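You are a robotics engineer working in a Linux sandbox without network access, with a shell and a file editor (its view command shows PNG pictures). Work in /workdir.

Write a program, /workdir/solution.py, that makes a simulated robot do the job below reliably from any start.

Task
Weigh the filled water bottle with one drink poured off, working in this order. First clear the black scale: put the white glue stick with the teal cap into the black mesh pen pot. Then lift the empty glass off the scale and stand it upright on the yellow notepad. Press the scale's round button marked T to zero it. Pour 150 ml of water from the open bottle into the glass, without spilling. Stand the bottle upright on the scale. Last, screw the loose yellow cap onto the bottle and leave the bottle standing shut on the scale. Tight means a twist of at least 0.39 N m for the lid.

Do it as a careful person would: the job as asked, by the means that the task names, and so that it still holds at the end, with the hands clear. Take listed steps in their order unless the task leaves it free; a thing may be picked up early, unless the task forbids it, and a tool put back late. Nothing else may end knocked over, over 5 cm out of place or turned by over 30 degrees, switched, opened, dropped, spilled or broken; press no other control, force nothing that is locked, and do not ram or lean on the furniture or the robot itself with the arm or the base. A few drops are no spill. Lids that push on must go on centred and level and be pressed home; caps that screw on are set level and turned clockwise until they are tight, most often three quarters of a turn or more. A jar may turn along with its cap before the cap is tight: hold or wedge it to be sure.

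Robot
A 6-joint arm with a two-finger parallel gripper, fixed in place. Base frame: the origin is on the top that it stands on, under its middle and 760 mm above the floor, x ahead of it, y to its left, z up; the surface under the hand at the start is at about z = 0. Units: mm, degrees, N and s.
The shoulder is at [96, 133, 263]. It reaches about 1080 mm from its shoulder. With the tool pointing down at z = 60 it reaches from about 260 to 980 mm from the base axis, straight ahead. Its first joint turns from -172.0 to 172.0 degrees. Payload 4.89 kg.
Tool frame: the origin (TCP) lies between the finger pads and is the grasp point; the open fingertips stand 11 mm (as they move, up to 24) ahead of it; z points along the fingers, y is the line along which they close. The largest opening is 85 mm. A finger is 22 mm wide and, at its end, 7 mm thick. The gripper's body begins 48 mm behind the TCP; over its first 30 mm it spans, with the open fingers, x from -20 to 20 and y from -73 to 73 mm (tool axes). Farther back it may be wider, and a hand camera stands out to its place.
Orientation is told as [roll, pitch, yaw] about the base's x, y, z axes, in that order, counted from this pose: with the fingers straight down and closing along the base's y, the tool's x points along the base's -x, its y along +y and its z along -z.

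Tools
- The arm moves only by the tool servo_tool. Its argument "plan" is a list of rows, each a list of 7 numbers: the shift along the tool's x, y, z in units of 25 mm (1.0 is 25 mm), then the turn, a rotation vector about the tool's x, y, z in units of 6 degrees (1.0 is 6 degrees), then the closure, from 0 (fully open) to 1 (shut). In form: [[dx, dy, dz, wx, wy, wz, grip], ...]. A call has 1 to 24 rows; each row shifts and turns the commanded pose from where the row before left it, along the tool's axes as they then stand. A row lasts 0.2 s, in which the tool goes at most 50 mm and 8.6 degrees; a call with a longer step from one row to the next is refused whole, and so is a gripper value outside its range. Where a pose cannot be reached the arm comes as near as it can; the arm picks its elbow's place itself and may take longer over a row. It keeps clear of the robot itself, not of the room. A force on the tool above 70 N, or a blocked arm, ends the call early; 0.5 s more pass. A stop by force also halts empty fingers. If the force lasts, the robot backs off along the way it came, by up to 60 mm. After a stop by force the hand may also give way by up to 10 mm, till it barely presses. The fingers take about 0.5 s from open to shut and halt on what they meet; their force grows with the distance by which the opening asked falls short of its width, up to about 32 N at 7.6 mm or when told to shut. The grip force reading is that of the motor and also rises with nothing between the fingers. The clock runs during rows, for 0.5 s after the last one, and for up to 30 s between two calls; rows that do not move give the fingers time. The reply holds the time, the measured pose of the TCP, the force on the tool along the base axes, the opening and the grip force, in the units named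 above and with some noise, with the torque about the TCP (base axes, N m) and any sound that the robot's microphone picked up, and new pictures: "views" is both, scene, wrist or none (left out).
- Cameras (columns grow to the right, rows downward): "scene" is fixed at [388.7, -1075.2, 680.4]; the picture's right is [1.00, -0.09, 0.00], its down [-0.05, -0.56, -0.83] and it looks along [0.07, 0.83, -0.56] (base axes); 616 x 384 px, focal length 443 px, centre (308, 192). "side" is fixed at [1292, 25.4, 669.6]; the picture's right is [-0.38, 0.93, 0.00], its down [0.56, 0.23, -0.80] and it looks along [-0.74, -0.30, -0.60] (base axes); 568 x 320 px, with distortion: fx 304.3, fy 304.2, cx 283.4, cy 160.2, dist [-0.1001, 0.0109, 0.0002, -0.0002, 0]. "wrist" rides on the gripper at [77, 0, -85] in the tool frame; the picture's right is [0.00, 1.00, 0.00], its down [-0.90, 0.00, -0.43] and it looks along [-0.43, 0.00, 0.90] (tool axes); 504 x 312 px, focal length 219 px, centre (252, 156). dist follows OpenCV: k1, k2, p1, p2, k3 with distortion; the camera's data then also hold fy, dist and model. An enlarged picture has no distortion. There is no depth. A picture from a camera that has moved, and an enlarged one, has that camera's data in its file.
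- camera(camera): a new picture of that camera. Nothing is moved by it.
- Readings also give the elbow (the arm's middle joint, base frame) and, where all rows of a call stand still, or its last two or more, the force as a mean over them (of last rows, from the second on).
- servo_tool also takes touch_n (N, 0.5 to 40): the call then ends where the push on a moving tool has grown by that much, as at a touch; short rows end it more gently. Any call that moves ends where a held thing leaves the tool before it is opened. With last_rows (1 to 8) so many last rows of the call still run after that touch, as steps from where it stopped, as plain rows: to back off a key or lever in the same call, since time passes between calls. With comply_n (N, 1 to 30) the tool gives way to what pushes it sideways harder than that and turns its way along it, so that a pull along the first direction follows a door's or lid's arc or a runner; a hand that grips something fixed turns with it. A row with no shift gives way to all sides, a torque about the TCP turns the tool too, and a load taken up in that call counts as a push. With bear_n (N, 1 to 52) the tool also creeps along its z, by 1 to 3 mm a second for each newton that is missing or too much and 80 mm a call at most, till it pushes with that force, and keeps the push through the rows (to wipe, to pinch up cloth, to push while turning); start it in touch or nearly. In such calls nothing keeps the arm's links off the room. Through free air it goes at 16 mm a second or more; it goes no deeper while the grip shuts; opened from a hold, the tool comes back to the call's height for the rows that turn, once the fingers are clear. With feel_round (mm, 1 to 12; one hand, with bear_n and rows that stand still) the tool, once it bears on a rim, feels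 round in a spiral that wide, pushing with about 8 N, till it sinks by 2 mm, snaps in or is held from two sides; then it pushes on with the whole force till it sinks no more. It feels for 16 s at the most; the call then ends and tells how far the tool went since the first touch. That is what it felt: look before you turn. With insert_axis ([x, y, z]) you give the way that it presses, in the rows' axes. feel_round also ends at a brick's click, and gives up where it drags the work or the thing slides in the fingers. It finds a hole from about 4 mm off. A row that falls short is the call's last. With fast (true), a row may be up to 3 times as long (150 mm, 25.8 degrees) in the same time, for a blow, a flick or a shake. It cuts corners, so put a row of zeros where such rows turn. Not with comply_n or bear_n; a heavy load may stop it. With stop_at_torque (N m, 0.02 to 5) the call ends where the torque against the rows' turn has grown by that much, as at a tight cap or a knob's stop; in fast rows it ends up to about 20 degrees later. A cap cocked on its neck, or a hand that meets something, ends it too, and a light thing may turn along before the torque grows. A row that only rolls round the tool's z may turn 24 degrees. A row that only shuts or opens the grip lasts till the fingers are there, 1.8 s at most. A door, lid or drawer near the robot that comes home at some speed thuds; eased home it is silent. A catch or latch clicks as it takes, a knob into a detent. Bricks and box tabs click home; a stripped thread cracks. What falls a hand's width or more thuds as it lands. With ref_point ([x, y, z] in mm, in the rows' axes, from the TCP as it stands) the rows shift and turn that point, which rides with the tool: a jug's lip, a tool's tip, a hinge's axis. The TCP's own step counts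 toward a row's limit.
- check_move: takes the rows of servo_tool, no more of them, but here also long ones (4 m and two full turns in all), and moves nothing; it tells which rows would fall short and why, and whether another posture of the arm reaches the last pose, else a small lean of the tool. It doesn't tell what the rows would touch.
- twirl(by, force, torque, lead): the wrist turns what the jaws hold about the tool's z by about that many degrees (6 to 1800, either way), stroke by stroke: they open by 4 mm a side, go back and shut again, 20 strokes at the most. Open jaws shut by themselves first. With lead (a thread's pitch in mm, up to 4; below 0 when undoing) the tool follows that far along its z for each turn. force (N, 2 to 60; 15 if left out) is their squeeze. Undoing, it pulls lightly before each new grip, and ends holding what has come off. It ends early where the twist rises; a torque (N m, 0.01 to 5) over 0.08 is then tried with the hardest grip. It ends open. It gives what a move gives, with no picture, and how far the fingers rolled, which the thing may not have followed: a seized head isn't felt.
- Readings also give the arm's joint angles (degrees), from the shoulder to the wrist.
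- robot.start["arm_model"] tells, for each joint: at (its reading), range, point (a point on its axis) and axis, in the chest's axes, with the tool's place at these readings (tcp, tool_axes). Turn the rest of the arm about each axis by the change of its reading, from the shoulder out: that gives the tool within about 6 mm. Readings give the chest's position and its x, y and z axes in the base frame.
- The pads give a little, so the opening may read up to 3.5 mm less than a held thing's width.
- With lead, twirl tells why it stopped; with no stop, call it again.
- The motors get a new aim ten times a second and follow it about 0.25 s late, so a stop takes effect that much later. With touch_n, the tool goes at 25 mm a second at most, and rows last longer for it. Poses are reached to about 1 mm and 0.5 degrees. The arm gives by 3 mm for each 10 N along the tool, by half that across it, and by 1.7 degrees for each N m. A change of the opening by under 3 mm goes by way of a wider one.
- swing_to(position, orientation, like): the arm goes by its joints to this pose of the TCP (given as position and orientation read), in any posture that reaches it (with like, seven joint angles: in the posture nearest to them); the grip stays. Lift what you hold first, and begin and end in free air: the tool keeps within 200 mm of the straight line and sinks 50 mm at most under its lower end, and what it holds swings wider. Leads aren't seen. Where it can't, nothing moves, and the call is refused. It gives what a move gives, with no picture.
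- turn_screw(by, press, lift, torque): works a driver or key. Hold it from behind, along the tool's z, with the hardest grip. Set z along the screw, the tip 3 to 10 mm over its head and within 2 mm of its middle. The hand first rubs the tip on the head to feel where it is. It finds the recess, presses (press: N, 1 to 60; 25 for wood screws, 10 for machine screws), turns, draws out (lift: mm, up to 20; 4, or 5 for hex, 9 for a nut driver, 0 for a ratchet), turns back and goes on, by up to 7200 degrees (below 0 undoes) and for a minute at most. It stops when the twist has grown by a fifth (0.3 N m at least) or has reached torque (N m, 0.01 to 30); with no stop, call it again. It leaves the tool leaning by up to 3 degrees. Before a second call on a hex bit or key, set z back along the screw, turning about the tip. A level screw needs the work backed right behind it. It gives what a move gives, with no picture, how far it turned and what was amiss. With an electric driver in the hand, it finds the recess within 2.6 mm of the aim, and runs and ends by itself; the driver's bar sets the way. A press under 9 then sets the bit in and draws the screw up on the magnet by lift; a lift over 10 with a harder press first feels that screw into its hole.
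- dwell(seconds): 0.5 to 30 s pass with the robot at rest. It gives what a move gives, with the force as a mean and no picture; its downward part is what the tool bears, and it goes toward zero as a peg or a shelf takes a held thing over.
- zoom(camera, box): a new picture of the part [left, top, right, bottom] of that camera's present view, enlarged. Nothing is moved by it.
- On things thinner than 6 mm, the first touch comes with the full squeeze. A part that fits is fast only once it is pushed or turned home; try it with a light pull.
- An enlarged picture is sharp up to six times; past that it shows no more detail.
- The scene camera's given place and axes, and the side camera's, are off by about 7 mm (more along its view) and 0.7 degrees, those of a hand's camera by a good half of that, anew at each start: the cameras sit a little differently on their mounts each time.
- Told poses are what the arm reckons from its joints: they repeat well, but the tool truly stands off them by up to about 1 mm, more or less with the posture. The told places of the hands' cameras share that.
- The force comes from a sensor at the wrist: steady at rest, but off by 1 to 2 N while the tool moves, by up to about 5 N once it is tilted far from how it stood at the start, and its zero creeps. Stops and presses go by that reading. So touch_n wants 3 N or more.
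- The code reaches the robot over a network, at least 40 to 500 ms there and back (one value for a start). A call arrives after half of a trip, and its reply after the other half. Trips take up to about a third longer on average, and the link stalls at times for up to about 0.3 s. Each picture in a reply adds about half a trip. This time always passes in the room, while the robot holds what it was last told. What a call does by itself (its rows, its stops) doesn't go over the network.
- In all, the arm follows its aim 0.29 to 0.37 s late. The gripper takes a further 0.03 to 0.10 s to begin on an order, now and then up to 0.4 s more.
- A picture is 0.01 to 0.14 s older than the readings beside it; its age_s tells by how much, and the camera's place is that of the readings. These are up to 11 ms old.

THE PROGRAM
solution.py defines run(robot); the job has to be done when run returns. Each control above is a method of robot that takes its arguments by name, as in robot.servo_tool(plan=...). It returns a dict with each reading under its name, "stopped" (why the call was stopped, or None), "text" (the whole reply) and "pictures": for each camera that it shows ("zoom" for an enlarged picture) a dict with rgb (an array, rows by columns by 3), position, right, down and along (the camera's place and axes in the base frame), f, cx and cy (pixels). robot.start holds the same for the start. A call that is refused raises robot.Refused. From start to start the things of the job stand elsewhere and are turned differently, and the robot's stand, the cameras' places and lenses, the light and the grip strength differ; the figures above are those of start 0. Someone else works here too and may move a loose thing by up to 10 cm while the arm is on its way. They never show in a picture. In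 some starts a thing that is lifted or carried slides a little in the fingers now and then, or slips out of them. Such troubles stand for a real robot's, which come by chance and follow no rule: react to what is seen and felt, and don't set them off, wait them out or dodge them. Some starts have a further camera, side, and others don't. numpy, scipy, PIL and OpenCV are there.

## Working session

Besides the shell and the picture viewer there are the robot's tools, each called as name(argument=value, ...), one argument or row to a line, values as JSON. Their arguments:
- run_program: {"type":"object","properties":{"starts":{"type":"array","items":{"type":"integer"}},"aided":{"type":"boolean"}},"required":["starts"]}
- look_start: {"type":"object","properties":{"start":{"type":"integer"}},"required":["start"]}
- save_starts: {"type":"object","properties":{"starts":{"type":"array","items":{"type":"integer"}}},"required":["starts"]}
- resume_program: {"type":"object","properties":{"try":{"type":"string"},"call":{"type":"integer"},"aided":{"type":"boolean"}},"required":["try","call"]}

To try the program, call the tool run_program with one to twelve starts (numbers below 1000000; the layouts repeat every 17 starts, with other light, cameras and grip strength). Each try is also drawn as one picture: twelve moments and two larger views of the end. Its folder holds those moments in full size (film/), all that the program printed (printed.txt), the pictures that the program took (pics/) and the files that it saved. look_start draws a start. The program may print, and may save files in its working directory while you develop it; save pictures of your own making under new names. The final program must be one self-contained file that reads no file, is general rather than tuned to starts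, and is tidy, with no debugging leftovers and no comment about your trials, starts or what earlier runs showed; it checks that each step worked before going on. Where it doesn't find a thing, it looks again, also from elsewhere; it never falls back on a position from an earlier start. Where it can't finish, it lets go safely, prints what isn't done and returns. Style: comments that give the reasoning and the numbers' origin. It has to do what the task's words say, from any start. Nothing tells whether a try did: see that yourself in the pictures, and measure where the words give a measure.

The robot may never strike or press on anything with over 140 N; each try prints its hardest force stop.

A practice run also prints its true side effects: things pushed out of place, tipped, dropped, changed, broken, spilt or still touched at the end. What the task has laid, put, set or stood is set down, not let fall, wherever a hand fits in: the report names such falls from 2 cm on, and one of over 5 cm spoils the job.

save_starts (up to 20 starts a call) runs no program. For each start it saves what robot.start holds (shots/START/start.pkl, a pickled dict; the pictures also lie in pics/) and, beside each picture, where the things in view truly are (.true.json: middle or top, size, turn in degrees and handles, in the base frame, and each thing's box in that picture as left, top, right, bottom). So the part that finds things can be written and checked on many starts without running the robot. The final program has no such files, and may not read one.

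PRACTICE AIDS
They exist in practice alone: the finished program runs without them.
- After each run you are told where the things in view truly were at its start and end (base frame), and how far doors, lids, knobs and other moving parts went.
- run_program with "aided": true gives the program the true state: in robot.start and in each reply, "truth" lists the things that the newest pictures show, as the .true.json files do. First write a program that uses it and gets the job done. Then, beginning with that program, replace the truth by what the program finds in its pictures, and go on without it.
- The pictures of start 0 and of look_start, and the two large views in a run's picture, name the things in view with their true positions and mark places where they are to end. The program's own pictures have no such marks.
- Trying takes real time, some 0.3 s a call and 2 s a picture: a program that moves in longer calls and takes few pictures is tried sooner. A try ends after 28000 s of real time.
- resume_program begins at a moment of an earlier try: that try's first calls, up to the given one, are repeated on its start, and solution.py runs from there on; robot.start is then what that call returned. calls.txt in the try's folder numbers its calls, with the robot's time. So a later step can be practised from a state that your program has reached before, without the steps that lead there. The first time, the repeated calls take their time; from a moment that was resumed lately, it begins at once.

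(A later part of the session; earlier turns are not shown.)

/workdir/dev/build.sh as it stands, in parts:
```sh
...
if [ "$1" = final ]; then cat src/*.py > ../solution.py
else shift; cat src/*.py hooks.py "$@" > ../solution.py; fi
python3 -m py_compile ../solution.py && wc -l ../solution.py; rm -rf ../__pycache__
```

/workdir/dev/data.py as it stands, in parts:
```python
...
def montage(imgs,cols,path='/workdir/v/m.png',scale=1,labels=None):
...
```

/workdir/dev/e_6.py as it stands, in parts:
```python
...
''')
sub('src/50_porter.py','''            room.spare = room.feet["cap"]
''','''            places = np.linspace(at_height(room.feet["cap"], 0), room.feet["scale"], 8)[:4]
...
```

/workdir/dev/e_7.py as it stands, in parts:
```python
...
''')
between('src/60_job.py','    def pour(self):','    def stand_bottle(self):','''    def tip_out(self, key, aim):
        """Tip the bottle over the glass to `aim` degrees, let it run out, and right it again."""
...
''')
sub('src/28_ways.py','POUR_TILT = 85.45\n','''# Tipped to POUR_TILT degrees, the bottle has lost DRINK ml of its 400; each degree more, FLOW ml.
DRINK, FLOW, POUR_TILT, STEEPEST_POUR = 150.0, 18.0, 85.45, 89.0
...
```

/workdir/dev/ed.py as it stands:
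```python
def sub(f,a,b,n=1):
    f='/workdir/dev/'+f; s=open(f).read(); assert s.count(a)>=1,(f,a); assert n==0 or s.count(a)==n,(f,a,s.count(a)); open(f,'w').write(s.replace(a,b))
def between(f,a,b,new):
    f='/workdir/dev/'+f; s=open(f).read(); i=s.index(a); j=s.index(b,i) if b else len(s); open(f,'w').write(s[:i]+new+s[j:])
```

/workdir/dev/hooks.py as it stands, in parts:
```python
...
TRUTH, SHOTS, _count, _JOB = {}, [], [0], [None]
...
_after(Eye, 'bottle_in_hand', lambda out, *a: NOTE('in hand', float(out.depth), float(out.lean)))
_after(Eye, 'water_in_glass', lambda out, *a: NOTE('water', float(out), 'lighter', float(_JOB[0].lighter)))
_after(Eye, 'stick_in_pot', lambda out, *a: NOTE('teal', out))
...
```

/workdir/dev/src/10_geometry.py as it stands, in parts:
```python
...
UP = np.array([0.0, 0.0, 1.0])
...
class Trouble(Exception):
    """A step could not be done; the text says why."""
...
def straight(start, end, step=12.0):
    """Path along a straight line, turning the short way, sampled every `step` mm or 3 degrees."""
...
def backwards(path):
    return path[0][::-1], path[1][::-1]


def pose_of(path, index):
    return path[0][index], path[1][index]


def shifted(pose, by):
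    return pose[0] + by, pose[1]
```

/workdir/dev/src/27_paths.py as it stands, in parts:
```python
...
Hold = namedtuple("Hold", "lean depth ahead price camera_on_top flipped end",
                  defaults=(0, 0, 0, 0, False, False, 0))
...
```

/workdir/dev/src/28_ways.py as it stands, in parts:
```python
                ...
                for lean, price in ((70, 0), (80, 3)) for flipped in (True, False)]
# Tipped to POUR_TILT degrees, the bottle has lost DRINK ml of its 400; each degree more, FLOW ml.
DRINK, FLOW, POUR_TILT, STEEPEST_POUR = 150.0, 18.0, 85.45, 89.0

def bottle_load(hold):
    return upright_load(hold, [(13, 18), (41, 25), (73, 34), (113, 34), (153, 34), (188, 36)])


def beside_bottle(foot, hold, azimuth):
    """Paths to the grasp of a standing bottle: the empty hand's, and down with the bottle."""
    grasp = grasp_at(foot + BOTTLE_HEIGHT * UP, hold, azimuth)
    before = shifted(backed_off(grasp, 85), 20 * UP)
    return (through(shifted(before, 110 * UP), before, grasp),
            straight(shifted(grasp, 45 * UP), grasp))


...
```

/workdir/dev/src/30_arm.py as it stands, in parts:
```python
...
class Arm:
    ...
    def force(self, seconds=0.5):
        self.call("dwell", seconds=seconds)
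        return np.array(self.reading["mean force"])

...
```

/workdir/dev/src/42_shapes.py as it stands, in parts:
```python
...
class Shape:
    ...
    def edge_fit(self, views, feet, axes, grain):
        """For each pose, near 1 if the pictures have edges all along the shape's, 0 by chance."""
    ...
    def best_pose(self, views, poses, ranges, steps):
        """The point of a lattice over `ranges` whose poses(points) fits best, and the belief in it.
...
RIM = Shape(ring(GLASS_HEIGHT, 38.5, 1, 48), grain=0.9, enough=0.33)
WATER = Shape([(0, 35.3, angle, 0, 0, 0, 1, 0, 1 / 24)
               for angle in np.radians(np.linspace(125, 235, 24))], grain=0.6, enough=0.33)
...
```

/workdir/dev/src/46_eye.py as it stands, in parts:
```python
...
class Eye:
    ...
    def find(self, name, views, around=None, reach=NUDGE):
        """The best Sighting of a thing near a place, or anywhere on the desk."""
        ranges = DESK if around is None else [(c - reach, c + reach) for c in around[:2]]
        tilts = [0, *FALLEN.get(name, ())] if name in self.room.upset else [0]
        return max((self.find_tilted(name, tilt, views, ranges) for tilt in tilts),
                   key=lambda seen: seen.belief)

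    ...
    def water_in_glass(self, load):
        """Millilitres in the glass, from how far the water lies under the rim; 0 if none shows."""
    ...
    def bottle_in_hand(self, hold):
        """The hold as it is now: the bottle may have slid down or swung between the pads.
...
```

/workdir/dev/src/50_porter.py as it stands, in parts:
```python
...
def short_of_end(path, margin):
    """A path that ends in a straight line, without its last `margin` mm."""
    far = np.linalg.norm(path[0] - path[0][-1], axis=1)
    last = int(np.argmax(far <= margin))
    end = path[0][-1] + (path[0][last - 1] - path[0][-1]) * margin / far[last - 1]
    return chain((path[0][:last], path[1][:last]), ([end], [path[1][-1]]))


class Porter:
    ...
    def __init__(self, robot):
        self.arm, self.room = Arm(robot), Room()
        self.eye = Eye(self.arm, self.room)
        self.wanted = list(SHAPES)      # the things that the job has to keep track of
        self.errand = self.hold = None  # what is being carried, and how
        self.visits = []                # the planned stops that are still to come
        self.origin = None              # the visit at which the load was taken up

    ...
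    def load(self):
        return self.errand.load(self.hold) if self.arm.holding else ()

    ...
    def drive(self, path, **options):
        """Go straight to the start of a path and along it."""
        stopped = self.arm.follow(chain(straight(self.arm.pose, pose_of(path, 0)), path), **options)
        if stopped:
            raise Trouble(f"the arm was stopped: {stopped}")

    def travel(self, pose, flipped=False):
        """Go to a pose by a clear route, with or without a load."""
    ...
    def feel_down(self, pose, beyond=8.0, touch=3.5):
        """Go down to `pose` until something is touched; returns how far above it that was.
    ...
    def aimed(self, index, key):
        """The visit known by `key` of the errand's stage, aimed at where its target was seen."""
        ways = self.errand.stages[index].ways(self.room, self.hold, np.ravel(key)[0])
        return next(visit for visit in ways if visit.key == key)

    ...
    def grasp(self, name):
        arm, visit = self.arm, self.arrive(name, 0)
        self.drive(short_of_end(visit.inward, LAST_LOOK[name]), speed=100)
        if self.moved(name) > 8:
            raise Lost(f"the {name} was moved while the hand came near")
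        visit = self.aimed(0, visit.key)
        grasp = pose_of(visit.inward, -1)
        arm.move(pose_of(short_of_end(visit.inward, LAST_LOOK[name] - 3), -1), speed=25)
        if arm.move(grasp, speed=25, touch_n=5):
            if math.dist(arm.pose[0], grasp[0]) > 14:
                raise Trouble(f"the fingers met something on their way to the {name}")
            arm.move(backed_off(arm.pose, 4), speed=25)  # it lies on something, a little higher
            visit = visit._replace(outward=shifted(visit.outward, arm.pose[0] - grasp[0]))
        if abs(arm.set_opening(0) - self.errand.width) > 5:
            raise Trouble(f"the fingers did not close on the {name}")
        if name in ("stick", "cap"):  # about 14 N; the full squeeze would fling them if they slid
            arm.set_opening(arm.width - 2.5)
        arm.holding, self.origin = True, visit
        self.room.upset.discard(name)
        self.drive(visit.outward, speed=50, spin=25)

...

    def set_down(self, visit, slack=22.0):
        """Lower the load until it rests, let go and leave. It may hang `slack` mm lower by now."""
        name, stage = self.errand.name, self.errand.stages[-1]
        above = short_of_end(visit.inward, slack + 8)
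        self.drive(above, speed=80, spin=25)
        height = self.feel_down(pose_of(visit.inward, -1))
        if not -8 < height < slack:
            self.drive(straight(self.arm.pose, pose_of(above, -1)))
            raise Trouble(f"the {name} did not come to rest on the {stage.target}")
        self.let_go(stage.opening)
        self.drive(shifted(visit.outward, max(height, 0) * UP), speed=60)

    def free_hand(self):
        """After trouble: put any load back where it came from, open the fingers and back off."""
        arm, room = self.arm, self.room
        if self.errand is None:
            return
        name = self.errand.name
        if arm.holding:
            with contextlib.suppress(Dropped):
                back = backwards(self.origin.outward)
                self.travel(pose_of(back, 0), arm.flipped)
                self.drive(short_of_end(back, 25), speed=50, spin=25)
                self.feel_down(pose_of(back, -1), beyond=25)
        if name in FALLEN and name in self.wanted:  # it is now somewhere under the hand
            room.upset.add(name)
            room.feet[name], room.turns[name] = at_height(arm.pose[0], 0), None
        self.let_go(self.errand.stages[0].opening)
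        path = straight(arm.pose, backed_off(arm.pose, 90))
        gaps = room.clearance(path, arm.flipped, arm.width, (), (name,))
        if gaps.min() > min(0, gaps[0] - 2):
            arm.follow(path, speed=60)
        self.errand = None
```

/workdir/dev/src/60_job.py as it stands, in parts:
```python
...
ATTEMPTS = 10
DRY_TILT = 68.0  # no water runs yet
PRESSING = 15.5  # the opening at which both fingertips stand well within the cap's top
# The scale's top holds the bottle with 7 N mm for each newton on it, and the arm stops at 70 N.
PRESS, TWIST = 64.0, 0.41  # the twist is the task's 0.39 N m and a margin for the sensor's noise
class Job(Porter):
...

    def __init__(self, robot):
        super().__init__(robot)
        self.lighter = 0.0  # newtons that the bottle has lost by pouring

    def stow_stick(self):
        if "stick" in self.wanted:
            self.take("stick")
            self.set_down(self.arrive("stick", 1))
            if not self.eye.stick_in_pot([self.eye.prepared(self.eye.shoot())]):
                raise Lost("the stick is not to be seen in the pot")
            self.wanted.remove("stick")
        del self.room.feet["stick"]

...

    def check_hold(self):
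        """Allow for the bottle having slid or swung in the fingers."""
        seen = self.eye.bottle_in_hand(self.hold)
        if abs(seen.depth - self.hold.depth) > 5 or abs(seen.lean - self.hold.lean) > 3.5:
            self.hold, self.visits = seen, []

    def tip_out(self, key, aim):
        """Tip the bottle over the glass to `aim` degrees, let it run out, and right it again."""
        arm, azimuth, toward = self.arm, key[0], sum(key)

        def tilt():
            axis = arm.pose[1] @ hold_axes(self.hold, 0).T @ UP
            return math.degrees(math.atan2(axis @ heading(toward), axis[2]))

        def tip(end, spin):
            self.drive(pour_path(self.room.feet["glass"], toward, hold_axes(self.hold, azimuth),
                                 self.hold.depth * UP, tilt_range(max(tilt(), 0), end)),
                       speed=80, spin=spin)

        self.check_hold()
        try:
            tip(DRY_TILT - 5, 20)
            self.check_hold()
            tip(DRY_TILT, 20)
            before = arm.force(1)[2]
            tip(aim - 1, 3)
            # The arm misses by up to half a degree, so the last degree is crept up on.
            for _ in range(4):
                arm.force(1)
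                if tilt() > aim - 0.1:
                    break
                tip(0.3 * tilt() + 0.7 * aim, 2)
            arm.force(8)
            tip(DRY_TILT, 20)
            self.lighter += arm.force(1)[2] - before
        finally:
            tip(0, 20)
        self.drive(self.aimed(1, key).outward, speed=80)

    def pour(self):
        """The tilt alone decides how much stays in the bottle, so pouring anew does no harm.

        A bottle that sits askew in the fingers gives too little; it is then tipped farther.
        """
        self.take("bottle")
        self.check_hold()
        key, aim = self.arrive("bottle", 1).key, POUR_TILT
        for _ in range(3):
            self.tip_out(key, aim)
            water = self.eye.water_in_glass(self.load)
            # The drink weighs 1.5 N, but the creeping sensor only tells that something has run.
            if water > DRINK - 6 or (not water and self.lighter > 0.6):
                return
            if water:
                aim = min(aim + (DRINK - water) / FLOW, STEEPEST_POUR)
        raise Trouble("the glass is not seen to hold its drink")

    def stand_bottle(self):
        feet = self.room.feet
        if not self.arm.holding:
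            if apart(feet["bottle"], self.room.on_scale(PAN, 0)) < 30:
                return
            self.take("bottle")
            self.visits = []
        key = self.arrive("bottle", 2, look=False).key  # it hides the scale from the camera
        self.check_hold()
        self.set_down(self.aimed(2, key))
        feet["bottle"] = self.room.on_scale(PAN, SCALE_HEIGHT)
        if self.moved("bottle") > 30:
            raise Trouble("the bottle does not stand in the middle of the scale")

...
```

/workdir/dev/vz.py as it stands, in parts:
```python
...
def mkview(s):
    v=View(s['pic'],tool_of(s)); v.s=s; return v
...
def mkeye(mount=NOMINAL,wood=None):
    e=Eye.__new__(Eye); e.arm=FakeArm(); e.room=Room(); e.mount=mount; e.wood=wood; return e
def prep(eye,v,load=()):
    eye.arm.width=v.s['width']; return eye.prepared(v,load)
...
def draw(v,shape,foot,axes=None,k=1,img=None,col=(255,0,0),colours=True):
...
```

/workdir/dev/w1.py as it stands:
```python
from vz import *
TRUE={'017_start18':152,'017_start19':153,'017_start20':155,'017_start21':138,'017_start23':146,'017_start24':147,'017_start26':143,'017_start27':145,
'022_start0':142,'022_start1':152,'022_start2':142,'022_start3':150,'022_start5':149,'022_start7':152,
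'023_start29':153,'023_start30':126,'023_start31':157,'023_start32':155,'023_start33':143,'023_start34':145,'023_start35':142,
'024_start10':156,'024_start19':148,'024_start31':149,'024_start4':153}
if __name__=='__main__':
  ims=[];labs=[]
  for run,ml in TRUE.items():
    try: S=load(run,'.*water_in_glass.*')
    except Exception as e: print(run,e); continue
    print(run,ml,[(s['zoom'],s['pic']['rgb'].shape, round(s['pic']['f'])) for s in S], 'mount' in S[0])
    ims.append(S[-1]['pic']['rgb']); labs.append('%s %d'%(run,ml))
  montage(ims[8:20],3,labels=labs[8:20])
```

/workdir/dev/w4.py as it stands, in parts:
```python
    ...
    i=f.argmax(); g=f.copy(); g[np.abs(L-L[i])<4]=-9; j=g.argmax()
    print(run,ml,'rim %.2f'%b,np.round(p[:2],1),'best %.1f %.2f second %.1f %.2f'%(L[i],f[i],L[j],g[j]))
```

View /workdir/v/m.png

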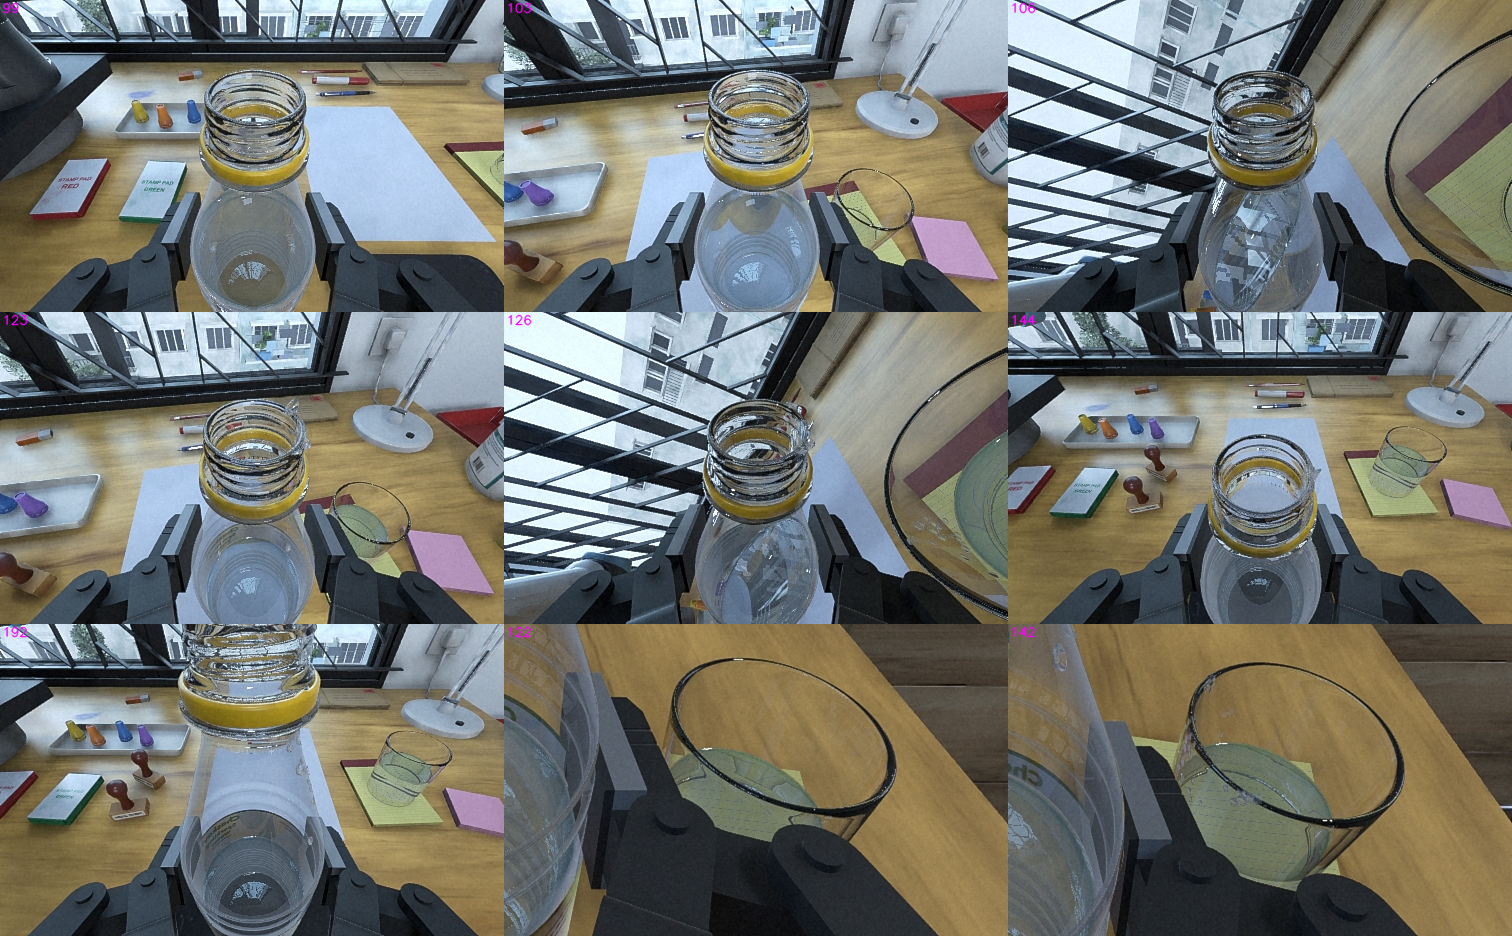

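```bash
cd /workdir/dev; awk '/^9[0-9] /{p=1} p' ../runs/025_start9/log.txt | grep -v "dw sec" | cut -c1-200 | sed -n '1,30p;70,112p'
```

```text
90 picture camera pour.take.grasp.arrive.check
91 picture zoom pour.take.grasp.arrive.check.enlarged
# saw bottle [437.0, -252.5, 0.0] belief 2.03 err [-0.0, 0.5, 0.0]
92 183.2 sv  11 p 437.6,-299.2,145.9 o 1,69.8,-89.2 F 0.4,0.8,-1.4 M 0.11,0.04,0.1 w 84.3 0.1
93 picture camera pour.take.grasp.check
94 picture zoom pour.take.grasp.check.enlarged
# saw bottle [436.6, -252.1, 0.0] belief 2.43 err [-0.4, 0.9, 0.0]
95 185.4 sv  4 p 437,-297.1,146 o 0,70.2,-90.2 F 0.3,1,-1.4 M 0.1,0.03,0.1 w 84.3 0.1
96 189.0 sv touch_n=5 14 p 436,-251.7,117.5 o 0.1,70.2,-89.7 F 0.5,1,-0.5 M -0.02,0.05,0.11 w 84.3 0.1
97 191.1 sv  1 p 436.3,-251.7,118 o -0.3,70.1,-90.1 F 0.76,0.89,-0.46 M 0.09,0.09,0.18 w 58.8 44.4
98 193.5 sv  8 p 436.3,-251.7,162.6 o 0,69.9,-89.8 F 1.1,1.4,-4.6 M -0.05,0.08,0.18 w 57.9 43.8
#   held water bottle [-32.0, -0.3, 10.3] tilt 0
99 picture camera pour.check_hold.bottle_in_hand
# in hand 73.0 69.0
# plan bottle (np.float64(69.0), np.float64(73.0), 0, 2, True, False, 0) [(80, -90), 80] None
100 198.3 sv  18 p 682.7,-162.4,205 o -0.1,68.9,-100.3 F 0.9,1,-5.2 M 0.06,0.06,0.14 w 57.9 44.3
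#   held water bottle [-31.4, -0.4, 10.3] tilt 1
101 picture camera pour.arrive.check
102 picture zoom pour.arrive.check.enlarged
# saw glass [825.4, -95.3, 8.0] belief 1.9 err [-0.6, -0.3, 0.0]
#   held water bottle [-31.4, -0.4, 10.3] tilt 1
103 picture camera pour.tip_out.check_hold.bottle_in_hand
# in hand 72.5 69.0
104 202.7 sv  14 p 737,-80.2,188 o -43.8,62,-140.3 F 0.7,1.5,-4.9 M -0.01,-0.03,0.13 w 57.9 44.2
105 206.3 sv  14 p 743.1,-80.6,136.8 o -79.6,25.2,-166.5 F 0.1,1.7,-4.5 M -0.07,-0.2,0.14 w 57.9 44.2
#   held water bottle [-31.1, -0.2, 10.4] tilt 63
106 picture camera pour.tip_out.check_hold.bottle_in_hand
# in hand 68.0 72.0
107 208.3 sv  5 p 742.2,-80.6,126.9 o -81.8,20.4,-167.3 F 0.4,2.3,-5 M -0.01,-0.21,0.2 w 57.9 43.7
109 214.0 sv  16 p 740.8,-80,123.9 o -84.8,13.3,-168.6 F 0.7,1.1,-5.6 M 0.11,-0.17,0.2 w 57.9 44.0
146 304.7 sv touch_n=3.5 9 p 599.9,-298.4,186 o 0.1,61.1,-90 F 0.4,1.2,-2.5 M -0.1,0.06,0.1 w 55.5 43.0
147 308.3 sv touch_n=3.5 14 p 600,-297.9,169.5 o 0.1,61.1,-90 F 0.1,1.3,-3.2 M -0.01,0.04,0.05 w 55.5 43.1
# touch -inf
148 309.9 sv  4 p 599.4,-298.5,207.7 o 0.1,61.2,-89.6 F 0.5,1.4,-3.9 M 0.07,0.06,0.09 w 55.5 42.2
# TROUBLE Trouble the bottle did not come to rest on the scale
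149 313.6 sv  11 p 436.9,-252.3,163.6 o 0.1,69.7,-89.8 F 0.6,1.2,-3.2 M 0.06,0.07,0.13 w 45.9 43.0
150 315.6 sv  6 p 436.9,-252.8,161.4 o 0.7,69.1,-89.4 F 0.6,5.4,67.5 M -0.4,-0.08,0.11 w 45.6 41.7
151 316.7 sv touch_n=3.5 12 p 437.1,-253.3,160.3 o 0.8,68.9,-89.3 F 0.8,0.5,-0.2 M -0.08,0.09,0.17 w 46.8 45.6 | stopped in row 3: the force on the tool passed its limit at 73 N (the readings are from
# touch 42.3
152 318.1 sv  1 p 436.8,-252.8,160.6 o 0.8,68.9,-89.3 F 0.56,1.34,-0.36 M -0.04,0.04,0.11 w 84.9 0.0
#   moved water bottle [439.0, -273.0, 109.0] -> [442.0, -285.0, 108.0] tilt 4 yaw -138.0
153 321.1 sv  11 p 436.6,-336.1,192 o 0.7,69,-89.4 F 0.2,2,-1.2 M 0,0.05,0.06 w 84.9 0.0
#   moved water bottle [442.0, -285.0, 108.0] -> [443.0, -292.0, 107.0] tilt 0 yaw -138.0
154 picture camera 
155 322.3 sv  1 p 436.6,-336.1,192.1 o 0.8,69,-89.4 F 0.63,1.75,-1.07 M 0.02,0.05,0.09 w 84.9 0.0
156 326.6 sv  17 p 553.9,-366.2,308 o 36.6,13.7,-0.2 F 0.8,1.4,-0.1 M -0.2,0.1,0.12 w 84.9 0.1
157 330.8 sv  17 p 740,-342.6,423.8 o 0.1,0,89.9 F -0.6,0.3,0.7 M -0.07,-0.08,-0.01 w 84.9 0.1
158 picture camera look_round.views_along
159 332.8 sv  5 p 664.9,-343.2,425.1 o 0,0,89.9 F 0.8,0.3,0 M -0.02,0.12,0 w 84.9 0.0
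160 picture camera look_round.views_along
161 334.8 sv  5 p 590.2,-342.5,425.8 o 0,0,89.9 F 0.7,0.4,0.2 M -0.05,0.1,0 w 84.9 0.0
162 picture camera look_round.views_along
163 336.9 sv  5 p 515.1,-343.5,424.8 o 0,0,90.3 F 0.8,0.6,-0.5 M -0.08,0.12,0 w 84.9 0.3
164 picture camera look_round.views_along
165 339.0 sv  5 p 440,-342.5,424.8 o -0.1,0,89.9 F 0.5,0.7,-0.4 M -0.1,0.08,0 w 84.9 0.2
166 picture camera look_round.views_along
167 341.0 sv  5 p 365.2,-343.4,425.4 o -0.2,0,89.9 F 0.4,0.2,0 M -0.02,0.07,-0.01 w 84.9 0.0
168 picture camera look_round.views_along
169 342.9 sv  5 p 289.4,-343.1,425.2 o 0.2,0.3,89.9 F 0.2,-0.1,0.5 M 0.02,0.04,0 w 84.9 0.1
170 picture camera look_round.views_along
171 346.9 sv  15 p 342.1,-314,424.9 o 0,0.4,0.3 F 0.9,-0.1,-0.4 M 0.01,0.13,0.01 w 84.9 0.1
172 350.8 sv  15 p 390.2,-276.9,425.1 o -0.1,-0.1,-90.1 F -0.2,0.6,0.3 M -0.1,-0.03,0.01 w 84.9 0.1
173 picture camera look_round.views_along
174 353.0 sv  6 p 500.9,-267.3,426 o 0.1,0.2,-90.1 F -0.1,0.8,0 M -0.12,-0.03,0 w 84.9 0.1
175 picture camera look_round.views_along
176 355.1 sv  6 p 609.3,-257,424.8 o 0.2,-0.1,-90.1 F -0.2,1.1,-0.2 M -0.16,-0.04,0.01 w 84.9 0.1
177 picture camera look_round.views_along
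178 357.3 sv  6 p 720,-246.9,425.1 o 0.2,-0.1,-90.1 F 0,1.7,-0.1 M -0.25,0,0 w 84.9 0.0
179 picture camera look_round.views_along
# saw scale [599.7, -315.4, 0.0] belief 1.67 err [-0.3, -0.4, 0.0]
# saw pad [825.5, -95.9, 0.0] belief 1.72 err [-0.0, -0.4, 0.0]
# saw pot [1052.5, -310.0, 0.0] belief 1.71 err [1.5, -0.0, 0.0]
# saw bottle [442.8, -292.8, 0.0] belief 1.4 err [-0.2, -0.8, 0.0]
```

```bash
cd /workdir/dev; grep -h "^1[1-4][0-9] \|in hand\|held water" ../runs/025_start9/log.txt | grep -v "dw sec" | cut -c1-150 | sed -n '8,60p'; grep -n "held water bottle" -A2 ../runs/02[2-5]*/log.txt | grep -v picture | grep -v "^--" | sed 's/.*runs\///; s/log.txt.[0-9]*.//' | paste - - | awk '{$2="";print}' | grep -v "\[-\(9\|1[0-3]\)\." | cut -c1-150
```

```text
110 218.0 sv  16 p 740.2,-80,127.7 o -87.5,6,-169.1 F -0.3,1.9,-5 M 0.09,-0.17,0.08 w 57.9 43.6
112 221.6 sv  6 p 741.2,-80.5,128.8 o -87.8,5.7,-168.8 F 0.1,1.9,-3.9 M 0,-0.15,0.13 w 57.9 44.3
114 225.0 sv  5 p 740.7,-80,128.5 o -87.8,5.2,-168.8 F 0.4,1.7,-4.4 M 0.11,-0.13,0.18 w 57.9 43.5
117 237.7 sv  8 p 742,-80.9,127.1 o -81.8,20.3,-167.8 F -0.1,1.7,-4 M 0.06,-0.17,0.09 w 57.9 44.3
119 244.3 sv  21 p 731.8,-78.8,183.9 o -0.7,69.1,-100.2 F 0.9,0.9,-3.7 M 0.05,0.05,0.14 w 57.9 43.0
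120 247.1 sv  10 p 681.3,-161.7,205 o 1.2,69.2,-99 F 0.3,1.2,-3.8 M 0.05,0.03,0.04 w 57.9 42.8
#   held water bottle [-35.4, -0.2, 11.0] tilt 1
121 picture camera pour.water_in_glass.check
122 picture zoom pour.water_in_glass.check.enlarged
#   held water bottle [-35.4, -0.2, 11.0] tilt 1
123 picture camera pour.tip_out.check_hold.bottle_in_hand
# in hand 72.5 64.5
124 251.6 sv  14 p 736.7,-79.4,187.5 o -38.8,58.4,-134.5 F 0.6,1.3,-4.2 M 0.08,-0.03,0.12 w 57.9 43.4
125 255.2 sv  14 p 742.7,-81.3,137.3 o -77.8,24.1,-161.9 F 0.8,2.2,-4.3 M 0.08,-0.13,0.26 w 57.9 43.1
#   held water bottle [-34.9, -0.0, 10.7] tilt 63
126 picture camera pour.tip_out.check_hold.bottle_in_hand
# in hand 65.0 68.0
127 257.4 sv  6 p 749.8,-81.8,130.2 o -81.6,20.3,-166.4 F -0.1,1.6,-3.4 M -0.03,-0.19,0.1 w 57.9 43.9
129 263.2 sv  17 p 748,-81.6,126.2 o -84.6,12.9,-167.2 F 0.3,1.1,-4 M 0.08,-0.14,0.14 w 57.9 44.0
130 267.4 sv  17 p 747.5,-82,129.5 o -87.9,4.9,-168.2 F 0.5,2.5,-4 M 0.06,-0.13,0.22 w 57.9 43.6
132 271.0 sv  6 p 748.2,-81.5,129.6 o -88,4.5,-167.7 F -0.5,2.5,-4.2 M 0.11,-0.12,0.08 w 57.9 43.7
134 274.5 sv  5 p 748.4,-81.7,130 o -88.4,4.1,-168.2 F 0,1.2,-3.5 M 0.05,-0.13,0.12 w 57.9 44.1
137 287.1 sv  8 p 749.2,-82.8,129.9 o -81.4,20.5,-166.2 F 0.4,1.7,-3.6 M 0.03,-0.14,0.16 w 57.9 43.1
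139 293.8 sv  21 p 731.4,-78.6,193.3 o -1,68.1,-100.9 F 0.7,1.1,-3.8 M 0.09,0.04,0.11 w 57.9 43.5
140 296.6 sv  10 p 681.2,-160.7,213.4 o 0.3,67.8,-99.9 F 1,1.4,-4.1 M 0.1,0.05,0.13 w 55.5 42.6
#   held water bottle [-41.9, -0.5, 12.3] tilt 2
141 picture camera pour.water_in_glass.check
142 picture zoom pour.water_in_glass.check.enlarged
143 299.9 sv  9 p 599.8,-298.2,210.5 o -0.2,67.9,-90.3 F 0.7,2.1,-3.2 M -0.05,0.08,0.14 w 55.5 43.0
#   held water bottle [-42.1, 0.3, 11.9] tilt 2
144 picture camera stand_bottle.check_hold.bottle_in_hand
# in hand 53.0 61.0
145 302.1 sv  6 p 599.8,-297.8,208.4 o 0.1,61.1,-90 F 0.5,1.2,-2 M -0.16,0.06,0.09 w 55.5 42.9
146 304.7 sv touch_n=3.5 9 p 599.9,-298.4,186 o 0.1,61.1,-90 F 0.4,1.2,-2.5 M -0.1,0.06,0.1 w 55.5 43.0
147 308.3 sv touch_n=3.5 14 p 600,-297.9,169.5 o 0.1,61.1,-90 F 0.1,1.3,-3.2 M -0.01,0.04,0.05 w 55.5 43.1
148 309.9 sv  4 p 599.4,-298.5,207.7 o 0.1,61.2,-89.6 F 0.5,1.4,-3.9 M 0.07,0.06,0.09 w 55.5 42.2
149 313.6 sv  11 p 436.9,-252.3,163.6 o 0.1,69.7,-89.8 F 0.6,1.2,-3.2 M 0.06,0.07,0.13 w 45.9 43.0
#   held water bottle [-10.9, 0.4, 5.5] tilt 1
# in hand 94.5 70.0
024_start10/#  water bottle [-21.8, -0.3, 2.4] tilt 0 024_start10/# in hand 85.5 78.0
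024_start10/#  water bottle [-22.2, -0.2, 2.4] tilt 2 024_start10/# held water bottle [-22.2, -0.2, 2.4] tilt 2
024_start10/#  hand 86.0 77.5 024_start10/# held water bottle [-23.5, -0.8, 2.9] tilt 63
024_start10/#  hand 82.5 81.0 024_start10/# held water bottle [-22.8, -0.2, 2.2] tilt 2
024_start10/#  water bottle [-23.3, -0.8, 2.6] tilt 2 024_start10/# in hand 84.5 78.5
025_start25/#  water bottle [-16.6, 0.2, -0.5] tilt 63 025_start25/# in hand 91.5 72.0
025_start25/#  water bottle [-17.3, 0.5, 0.4] tilt 3 025_start25/# held water bottle [-17.3, 0.5, 0.4] tilt 3
025_start25/#  hand 92.5 71.0 025_start25/# held water bottle [-16.2, 0.7, 0.0] tilt 63
025_start25/#  hand 91.5 72.0 025_start25/# held water bottle [-17.7, -0.2, -0.3] tilt 3
025_start25/#  water bottle [-16.9, 0.0, 2.2] tilt 0 025_start25/# in hand 90.0 70.0
025_start30/#  hand 96.5 68.0 025_start30/# held water bottle [-16.5, 0.7, 5.0] tilt 63
025_start30/#  hand 92.5 66.5 025_start30/# held water bottle [-16.3, 0.3, 4.1] tilt 1
025_start30/#  water bottle [-16.3, 0.3, 4.1] tilt 1 025_start30/# in hand 91.5 67.0
025_start30/#  water bottle [-16.9, 0.9, 4.9] tilt 63 025_start30/# in hand 92.5 66.5
025_start30/#  water bottle [-15.1, 0.6, 4.4] tilt 1 025_start30/# held water bottle [-16.0, 0.4, 4.7] tilt 1
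025_start9/#  water bottle [-32.0, -0.3, 10.3] tilt 0 025_start9/# in hand 73.0 69.0
025_start9/#  water bottle [-31.4, -0.4, 10.3] tilt 1 025_start9/# held water bottle [-31.4, -0.4, 10.3] tilt 1
025_start9/#  hand 72.5 69.0 025_start9/# held water bottle [-31.1, -0.2, 10.4] tilt 63
025_start9/#  hand 68.0 72.0 025_start9/# held water bottle [-35.4, -0.2, 11.0] tilt 1
025_start9/#  water bottle [-35.4, -0.2, 11.0] tilt 1 025_start9/# in hand 72.5 64.5
025_start9/#  water bottle [-34.9, -0.0, 10.7] tilt 63 025_start9/# in hand 65.0 68.0
025_start9/#  water bottle [-41.9, -0.5, 12.3] tilt 2 025_start9/# held water bottle [-42.1, 0.3, 11.9] tilt 2
025_start9/#  hand 94.5 70.0
```

```bash
cd /workdir/dev; cat > e_8.py <<'E'
from ed import *
between('src/60_job.py','    def __init__(self, robot):','    def stow_stick(self):','')
between('src/60_job.py','    def check_hold(self):','    def tip_out(','''    def check_hold(self, least_depth=FIRM_DEPTH):
        """Allow for the bottle having slid or swung in the fingers."""
        seen = self.eye.bottle_in_hand(self.hold)
        if abs(seen.depth - self.hold.depth) > 5 or abs(seen.lean - self.hold.lean) > 3.5:
            self.hold, self.visits = seen, []
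        if seen.depth < least_depth:
            raise Trouble("the bottle has slid down and has to be taken anew")

''')
sub('src/60_job.py','''            before = arm.force(1)[2]
''','')
sub('src/60_job.py','''            tip(DRY_TILT, 20)
            self.lighter += arm.force(1)[2] - before
''','')
between('src/60_job.py','        for _ in range(3):\n            self.tip_out','    def stand_bottle','''        for _ in range(4):
            self.tip_out(key, aim)
            water = self.eye.water_in_glass(self.load)
            if water > DRINK - 6:  # the level is read to about 2 ml
                return
            if water:
                aim = min(aim + (DRINK - water) / FLOW, STEEPEST_POUR)
        raise Trouble("the glass is not seen to hold its drink")

''')
sub('src/60_job.py','''        self.check_hold()
        self.set_down(self.aimed(2, key))''','''        self.check_hold(least_depth=0)
        self.set_down(self.aimed(2, key), beyond=20)''')
sub('src/60_job.py','DRY_TILT = 68.0  # no water runs yet\n','''DRY_TILT = 68.0  # no water runs yet
FIRM_DEPTH = 82.0  # held nearer to its top, the bottle has its sloping shoulder between the pads
''')
between('src/28_ways.py','# Tipped to POUR_TILT','\n\n\ndef bottle_load','''# Tipped to POUR_TILT degrees, the bottle has lost DRINK of its 400 ml. Each further degree pours
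# about 19 ml; FLOW is taken higher, since too much cannot be taken back.
DRINK, FLOW, POUR_TILT, STEEPEST_POUR = 150.0, 23.0, 85.45, 89.0
BOTTLE_LIFT = 70.0  # it still clears the scale after sliding down to its neck''')
sub('src/28_ways.py','straight(shifted(grasp, 45 * UP), grasp))','straight(shifted(grasp, BOTTLE_LIFT * UP), grasp))')
sub('src/50_porter.py','''        self.origin = None              # the visit at which the load was taken up''','''        self.origin = None              # the key of the visit at which the load was taken up''')
sub('src/50_porter.py','arm.holding, self.origin = True, visit\n','arm.holding, self.origin = True, visit.key\n')
sub('src/50_porter.py','''    def set_down(self, visit, slack=22.0):''','''    def set_down(self, visit, slack=22.0, beyond=8.0):''')
sub('src/50_porter.py','''        height = self.feel_down(pose_of(visit.inward, -1))
        if not -8 < height < slack:''','''        height = self.feel_down(pose_of(visit.inward, -1), beyond)
        if not -beyond < height < slack:''')
sub('src/50_porter.py','''                back = backwards(self.origin.outward)
                self.travel(pose_of(back, 0), arm.flipped)
                self.drive(short_of_end(back, 25), speed=50, spin=25)
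                self.feel_down(pose_of(back, -1), beyond=25)''','''                lift = self.aimed(0, self.origin).outward
                self.travel(pose_of(lift, -1), arm.flipped)
                self.feel_down(pose_of(lift, 0), beyond=25)''')
sub('hooks.py',", 'lighter', float(_JOB[0].lighter)","")
E
python3 e_8.py; cat > w7.py <<'E'
from w1 import *
import glob
R=list(TRUE)+[os.path.basename(d) for d in sorted(glob.glob('../runs/025*'))]
L=np.arange(30,77,0.25); eyeI=lambda p: np.tile(np.eye(3),(len(p),1,1))
for run in R[-6:]:
  SS=load(run,'.*water_in_glass.*')
  for k in range(0,len(SS),2):
    S=SS[k:k+2]
    eye=mkeye(S[0]['mount'],S[0]['wood']); eye.room.feet=dict(S[0]['feet']); eye.room.turns=dict(S[0]['turns']); eye.room.tilts=dict(S[0].get('tilts',{}))
    V=[prep(eye,mkview(s),bottle_load(Hold(*S[0]['hold'][:6]))) for s in S]
    foot=eye.find('glass',V,eye.room.feet['glass'],9).foot
    p,b=RIM.best_pose(V[-1:],lambda p:(foot+p,eyeI(p)),[(-2,2),(-2,2),(0,0)],[1,1,0]); foot=foot+p
    f=WATER.edge_fit(V[-1:],foot+L[:,None]*UP,eyeI(L),.6)
    i=f.argmax(); g=f.copy(); g[np.abs(L-L[i])<4]=-9; j=g.argmax()
    print(run,'best %.1f %.2f second %.1f %.2f'%(L[i],f[i],L[j],g[j]))
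E
python3 w7.py; cat t4.py; sed -n '/def pour_path/,/^def tilt_range/p' src/28_ways.py
```

```text
025_start12 best 51.0 0.63 second 47.0 0.18
025_start12 best 53.2 0.62 second 49.2 0.15
025_start14 best 49.8 0.60 second 45.8 0.20
025_start14 best 54.0 0.60 second 50.0 0.14
025_start25 best 37.5 0.05 second 69.8 0.05
025_start25 best 40.2 0.62 second 36.2 0.19
025_start25 best 53.8 0.66 second 49.8 0.15
025_start30 best 48.5 0.66 second 44.5 0.21
025_start30 best 54.2 0.67 second 50.2 0.18
025_start6 best 42.5 0.58 second 38.5 0.19
025_start6 best 57.5 0.55 second 34.8 0.12
025_start9 best 48.8 0.56 second 44.8 0.25
025_start9 best 56.5 0.62 second 52.5 0.23
exec(open('offl.py').read())
import sys
def room_of(s):
    T=truth(s); off=T['kitchen scale pan']-[650,-347,18]
    room=Room(); room.clutter=true_clutter(off); room.turns['scale']=0; room.turns['pad']=0
    room.feet=dict(bottle=at_height(T['water bottle'],0),pot=at_height(T['empty pen pot'],0),glass=at_height(T['tumbler'],18),stick=at_height(T['glue stick'],18),cap=np.array([280,-340,0])+off,pad=at_height(T['small notepad'],0),scale=np.array([650,-365,0])+off)
    return room
if __name__=='__main__':
  for s in range(17):
    room=room_of(s); F=room.feet; print(s); t=time.time()
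    try:
        plan_errand(room,STICK,STICK.holds); del F['stick']
        plan_errand(room,GLASS,GLASS.holds); F['glass']=at_height(F['pad'],8)
        plan_errand(room,TARE,TARE.holds)
        plan_errand(room,BOTTLE,BOTTLE.holds); F['bottle']=room.on_scale(PAN,18)
        plan_errand(room,CAP,CAP.holds)
    except Trouble as e: print('TROUBLE',e)
    print('   t',round(time.time()-t,1))
def pour_path(glass, toward, axes, lip, tilts):
    """Poses that tip the bottle towards `toward`, its lip as low over the glass as is safe.

    `lip` is the way from the TCP to the middle of the mouth while the bottle is upright. The
    lip ends 12 mm short of the glass's middle, since the stream leaps forward. The bottle's
    outline stays 14 mm from the rim and 45 mm over the desk, and it starts beside the glass.
    """
    ahead, tilts = heading(toward), np.asarray(tilts, float)
    sin, cos = np.sin(np.radians(tilts))[:, None], np.cos(np.radians(tilts))[:, None]
    short = 12 + 70 * np.clip(1 - tilts[:, None] / 65, 0, 1) ** 1.5
    height = np.linspace(0, BOTTLE_HEIGHT, 72)
    along, out = height - BOTTLE_HEIGHT, np.interp(height, *BOTTLE_OUTLINE.T) - LIP_RADIUS
    outside = np.maximum(short - along * sin - out * cos - GLASS_RADIUS, 0)
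    floor = np.where(outside < 14, glass[2] + GLASS_HEIGHT
                     + np.sqrt(np.maximum(14 ** 2 - outside ** 2, 0)), 45.0)
    edge = at_height(glass, 0) - short * ahead + np.outer((floor - along * cos + out * sin).max(1), UP)
    tipped = Rotation.from_rotvec(np.outer(tilts, np.cross(UP, ahead)), degrees=True).as_matrix()
    return edge - tipped @ (lip + LIP_RADIUS * ahead), tipped @ axes


def tilt_range(start, end):
```

```bash
cd /workdir/dev; cat > w8.py <<'E'
from w1 import *
L=np.arange(20,77,0.5); eyeI=lambda p: np.tile(np.eye(3),(len(p),1,1))
SS=load('025_start25','.*water_in_glass.*'); ims=[]
for k in range(0,len(SS),2):
    S=SS[k:k+2]
    eye=mkeye(S[0]['mount'],S[0]['wood']); eye.room.feet=dict(S[0]['feet']); eye.room.turns=dict(S[0]['turns']); eye.room.tilts=dict(S[0].get('tilts',{}))
    V=[prep(eye,mkview(s),bottle_load(Hold(*S[0]['hold'][:6]))) for s in S]
    foot=eye.find('glass',V,eye.room.feet['glass'],9).foot
    p,b=RIM.best_pose(V[-1:],lambda p:(foot+p,eyeI(p)),[(-2,2),(-2,2),(0,0)],[1,1,0]); foot=foot+p
    f=WATER.edge_fit(V[-1:],foot+L[:,None]*UP,eyeI(L),.6); print(foot,b,L[f.argmax()],f.max())
    im=draw(V[-1],RIM,foot); im=draw(V[-1],WATER,foot+L[f.argmax()]*UP,img=im)
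    ims.append(im*(0.6+0.4*V[-1].free[...,None]))
montage(ims,3)
E
python3 w8.py
```

```text
[ 988.708   -336.82312    8.     ] 1.9834078634110617 37.5 0.04981349855805447
[ 987.7036  -336.63032    8.     ] 1.953693427936631 40.5 0.6130749576544299
[ 989.0624  -337.41552    8.     ] 1.9448795478848822 54.0 0.6524355377397437
```

View /workdir/v/m.png

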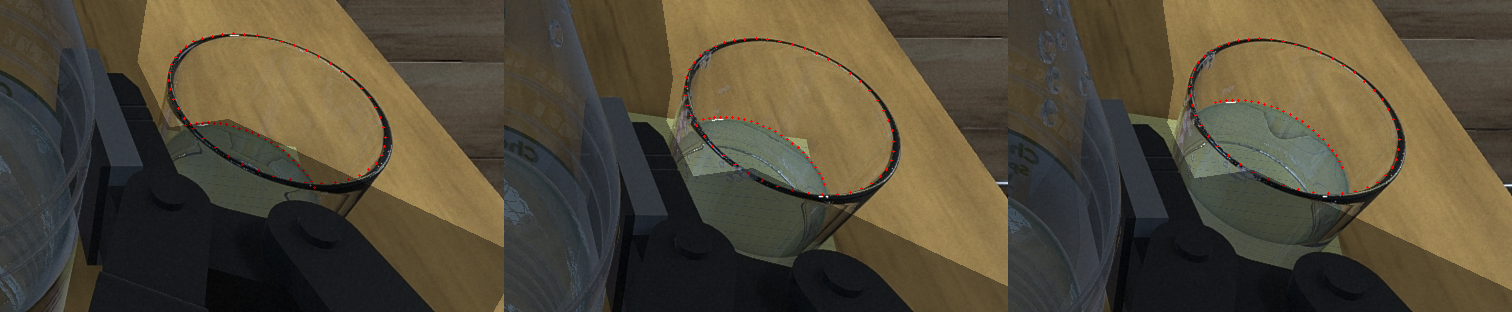

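```bash
cd /workdir/dev; cat offl.py; time python3 t4.py > t4.new 2>&1; grep -i "bottle\|TROUBLE\|none" t4.new | grep -v "^ *plan stick" | cut -c1-150; echo; grep -i "bottle" t4.out | cut -c1-150
```

```text
import json,time,glob,pickle
exec(''.join(open(f).read() for f in sorted(glob.glob('/workdir/dev/src/[1234]*.py'))))
_pe=plan_errand
def plan_errand(room,errand,holds,first=0,start=None):
    stages=errand.stages[first:]; out=_pe(room,errand,holds,first,start)
    if out is None: raise Trouble('no way')
    _,hold,visits=out
    gaps=[round(visit_clearance(room,errand,s,hold,v)) for s,v in zip(stages,visits)]
    legs=[best_route(room,pose_of(a.outward,-1),pose_of(b.inward,0),hold.flipped,errand.width,errand.load(hold),(errand.name,)) for a,b in zip(visits,visits[1:])]
    print('   #',errand.name,tuple(hold)[:3],int(hold.camera_on_top),int(hold.flipped),hold.end,[v.key for v in visits],gaps,[(round(g),round(p[0][:,2].max())) for g,p in legs])
    return hold,visits
def truth(s):
    return {t['name']:np.array(t.get('centre',t.get('top')),float) for c in ('scene','side','wrist') for t in json.load(open(f'/workdir/shots/{s}/pics/000_{c}.true.json'))['things']}
def true_clutter(off):
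    lamp=np.array([942,-25,346])+off
    pts=[lamp+np.array([r*math.cos(a),r*math.sin(a),h]) for a in np.arange(0,6.3,.2) for r,h in ((80,-40),(80,0),(60,40),(40,100))]
    for (x,y,r,top) in [(465,-120,25,70),(460,-190,25,70),(1162,-73,45,290)]:
        pts+=[off+[x+r*math.cos(a),y+r*math.sin(a),z] for a in np.arange(0,6.3,.5) for z in np.linspace(20,top,8)]
    return cKDTree(pts)
   # bottle (70, 95.0, 0) 1 1 0 [-110, (-30, 90), -40] [54, 60, 87] [(35, 188), (35, 206)]
   # bottle (70, 95.0, 0) 1 1 0 [-80, (-10, 90), -30] [37, 68, 91] [(35, 188), (35, 206)]
   # bottle (70, 95.0, 0) 1 1 0 [-90, (-60, 90), -70] [32, 76, 80] [(35, 188), (35, 206)]
   # bottle (70, 95.0, 0) 1 1 0 [-110, (-20, 90), -40] [57, 83, 87] [(35, 188), (35, 206)]
   # bottle (70, 95.0, 0) 1 0 0 [100, (80, -90), 80] [38, 83, 111] [(35, 188), (35, 206)]
   # bottle (70, 95.0, 0) 1 1 0 [-70, (-10, 90), -30] [36, 83, 86] [(35, 188), (35, 206)]
   # bottle (70, 95.0, 0) 1 1 0 [-80, (-40, 90), -60] [32, 79, 105] [(32, 188), (35, 206)]
   # bottle (70, 95.0, 0) 1 1 0 [-80, (-20, 90), -40] [39, 52, 87] [(35, 188), (35, 206)]
   # bottle (70, 95.0, 0) 1 1 0 [-70, (-10, -90), -10] [93, 42, 81] [(33, 260), (35, 260)]
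   # bottle (70, 95.0, 0) 1 0 0 [90, (90, -90), 90] [90, 83, 111] [(35, 188), (35, 206)]
   # bottle (80, 95.0, 0) 1 1 0 [-80, (-50, 90), -70] [23, 30, 61] [(29, 200), (35, 206)]
   # bottle (70, 95.0, 0) 1 1 0 [-90, (-30, -90), -60] [82, 53, 105] [(35, 188), (35, 206)]
   # bottle (70, 95.0, 0) 1 1 0 [-70, (-10, 90), -30] [78, 46, 91] [(35, 188), (35, 206)]
   # bottle (70, 95.0, 0) 1 1 0 [-100, (-20, 90), -40] [74, 63, 87] [(35, 188), (35, 206)]
   # bottle (70, 95.0, 0) 1 1 0 [-70, (-10, 90), -30] [52, 83, 86] [(35, 188), (35, 206)]
   # bottle (70, 95.0, 0) 1 1 0 [-80, (-50, 90), -70] [30, 60, 73] [(35, 260), (35, 206)]
   # bottle (70, 95.0, 0) 1 1 0 [-90, (-50, 90), -80] [61, 57, 41] [(35, 188), (35, 206)]

   # bottle (70, 95.0, 0) 1 1 0 [-110, (-30, 90), -40] [54, 60, 87] [(35, 183), (35, 183)]
   # bottle (70, 95.0, 0) 1 1 0 [-80, (-10, 90), -30] [37, 68, 91] [(35, 183), (35, 183)]
   # bottle (70, 95.0, 0) 1 1 0 [-90, (-60, 90), -70] [32, 76, 80] [(35, 183), (35, 183)]
   # bottle (70, 95.0, 0) 1 1 0 [-110, (-20, 90), -40] [57, 83, 87] [(35, 183), (35, 183)]
   # bottle (70, 95.0, 0) 1 0 0 [100, (80, -90), 80] [44, 83, 111] [(35, 200), (35, 183)]
   # bottle (70, 95.0, 0) 1 1 0 [-70, (-10, 90), -30] [36, 83, 86] [(35, 183), (35, 183)]
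   # bottle (70, 95.0, 0) 1 1 0 [-80, (-40, 90), -60] [32, 79, 105] [(35, 200), (35, 183)]
   # bottle (70, 95.0, 0) 1 1 0 [-80, (-20, 90), -40] [39, 52, 87] [(35, 183), (35, 183)]
   # bottle (70, 95.0, 0) 1 1 0 [-70, (-10, -90), -10] [93, 42, 81] [(33, 260), (35, 260)]
   # bottle (70, 95.0, 0) 1 0 0 [90, (90, -90), 90] [90, 83, 111] [(35, 183), (35, 183)]
   # bottle (80, 95.0, 0) 1 1 0 [-80, (-50, 90), -70] [23, 30, 61] [(29, 200), (35, 183)]
   # bottle (70, 95.0, 0) 1 1 0 [-90, (-30, -90), -60] [82, 53, 105] [(35, 183), (35, 183)]
   # bottle (70, 95.0, 0) 1 1 0 [-70, (-10, 90), -30] [78, 46, 91] [(35, 183), (35, 183)]
   # bottle (70, 95.0, 0) 1 1 0 [-100, (-20, 90), -40] [74, 63, 87] [(35, 183), (35, 183)]
   # bottle (70, 95.0, 0) 1 1 0 [-70, (-10, 90), -30] [52, 83, 86] [(35, 183), (35, 183)]
   # bottle (70, 95.0, 0) 1 1 0 [-80, (-50, 90), -80] [30, 60, 34] [(35, 260), (35, 183)]
   # bottle (70, 95.0, 0) 1 1 0 [-90, (-50, 90), -80] [61, 57, 41] [(35, 183), (35, 183)]
real	0m32.808s
user	0m32.942s
sys	0m0.048s
```

```bash
cd /workdir/dev; awk 'length>100{print FILENAME": "FNR": "length": "$0}' src/*.py; python3 -m pyflakes --version; python3 -m pycodestyle --version; python3 -m flake8 --version; head -c 600 src/10_geometry.py
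```

```text
src/28_ways.py: 125: 103:     edge = at_height(glass, 0) - short * ahead + np.outer((floor - along * cos + out * sin).max(1), UP)
src/28_ways.py: 219: 101:            "scale": ([TARE], []), "bottle": ([BOTTLE], []), "cap": ([CAP, FALLEN_CAP], [FALLEN_CAP])}
src/30_arm.py: 44: 101:         empty = self.width < max(OPEN * (1 - self.grip) + 1.2, 8)  # they have closed as far as asked
src/46_eye.py: 182: 102:         teal, seen = sum(sample(view.likeness("teal"), view.project(self.room.feet["pot"] + [inside]))
import contextlib
import itertools
import math
from collections import namedtuple

import cv2
import numpy as np
from scipy import ndimage, optimize
from scipy.spatial import cKDTree
from scipy.spatial.transform import Rotation

UP = np.array([0.0, 0.0, 1.0])
CUBE = np.array(list(itertools.product((-1.0, 1.0), repeat=3)))
FINGERS_DOWN = np.diag([-1.0, 1.0, -1.0])  # tool axes at roll = pitch = yaw = 0


class Trouble(Exception):
    """A step could not be done; the text says why."""


# --------------------------------------------------------------------------
# Geometry. A pose is (position, 
python3.13: No module named pyflakes
python3.13: No module named pycodestyle
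python3.13: No module named flake8
```

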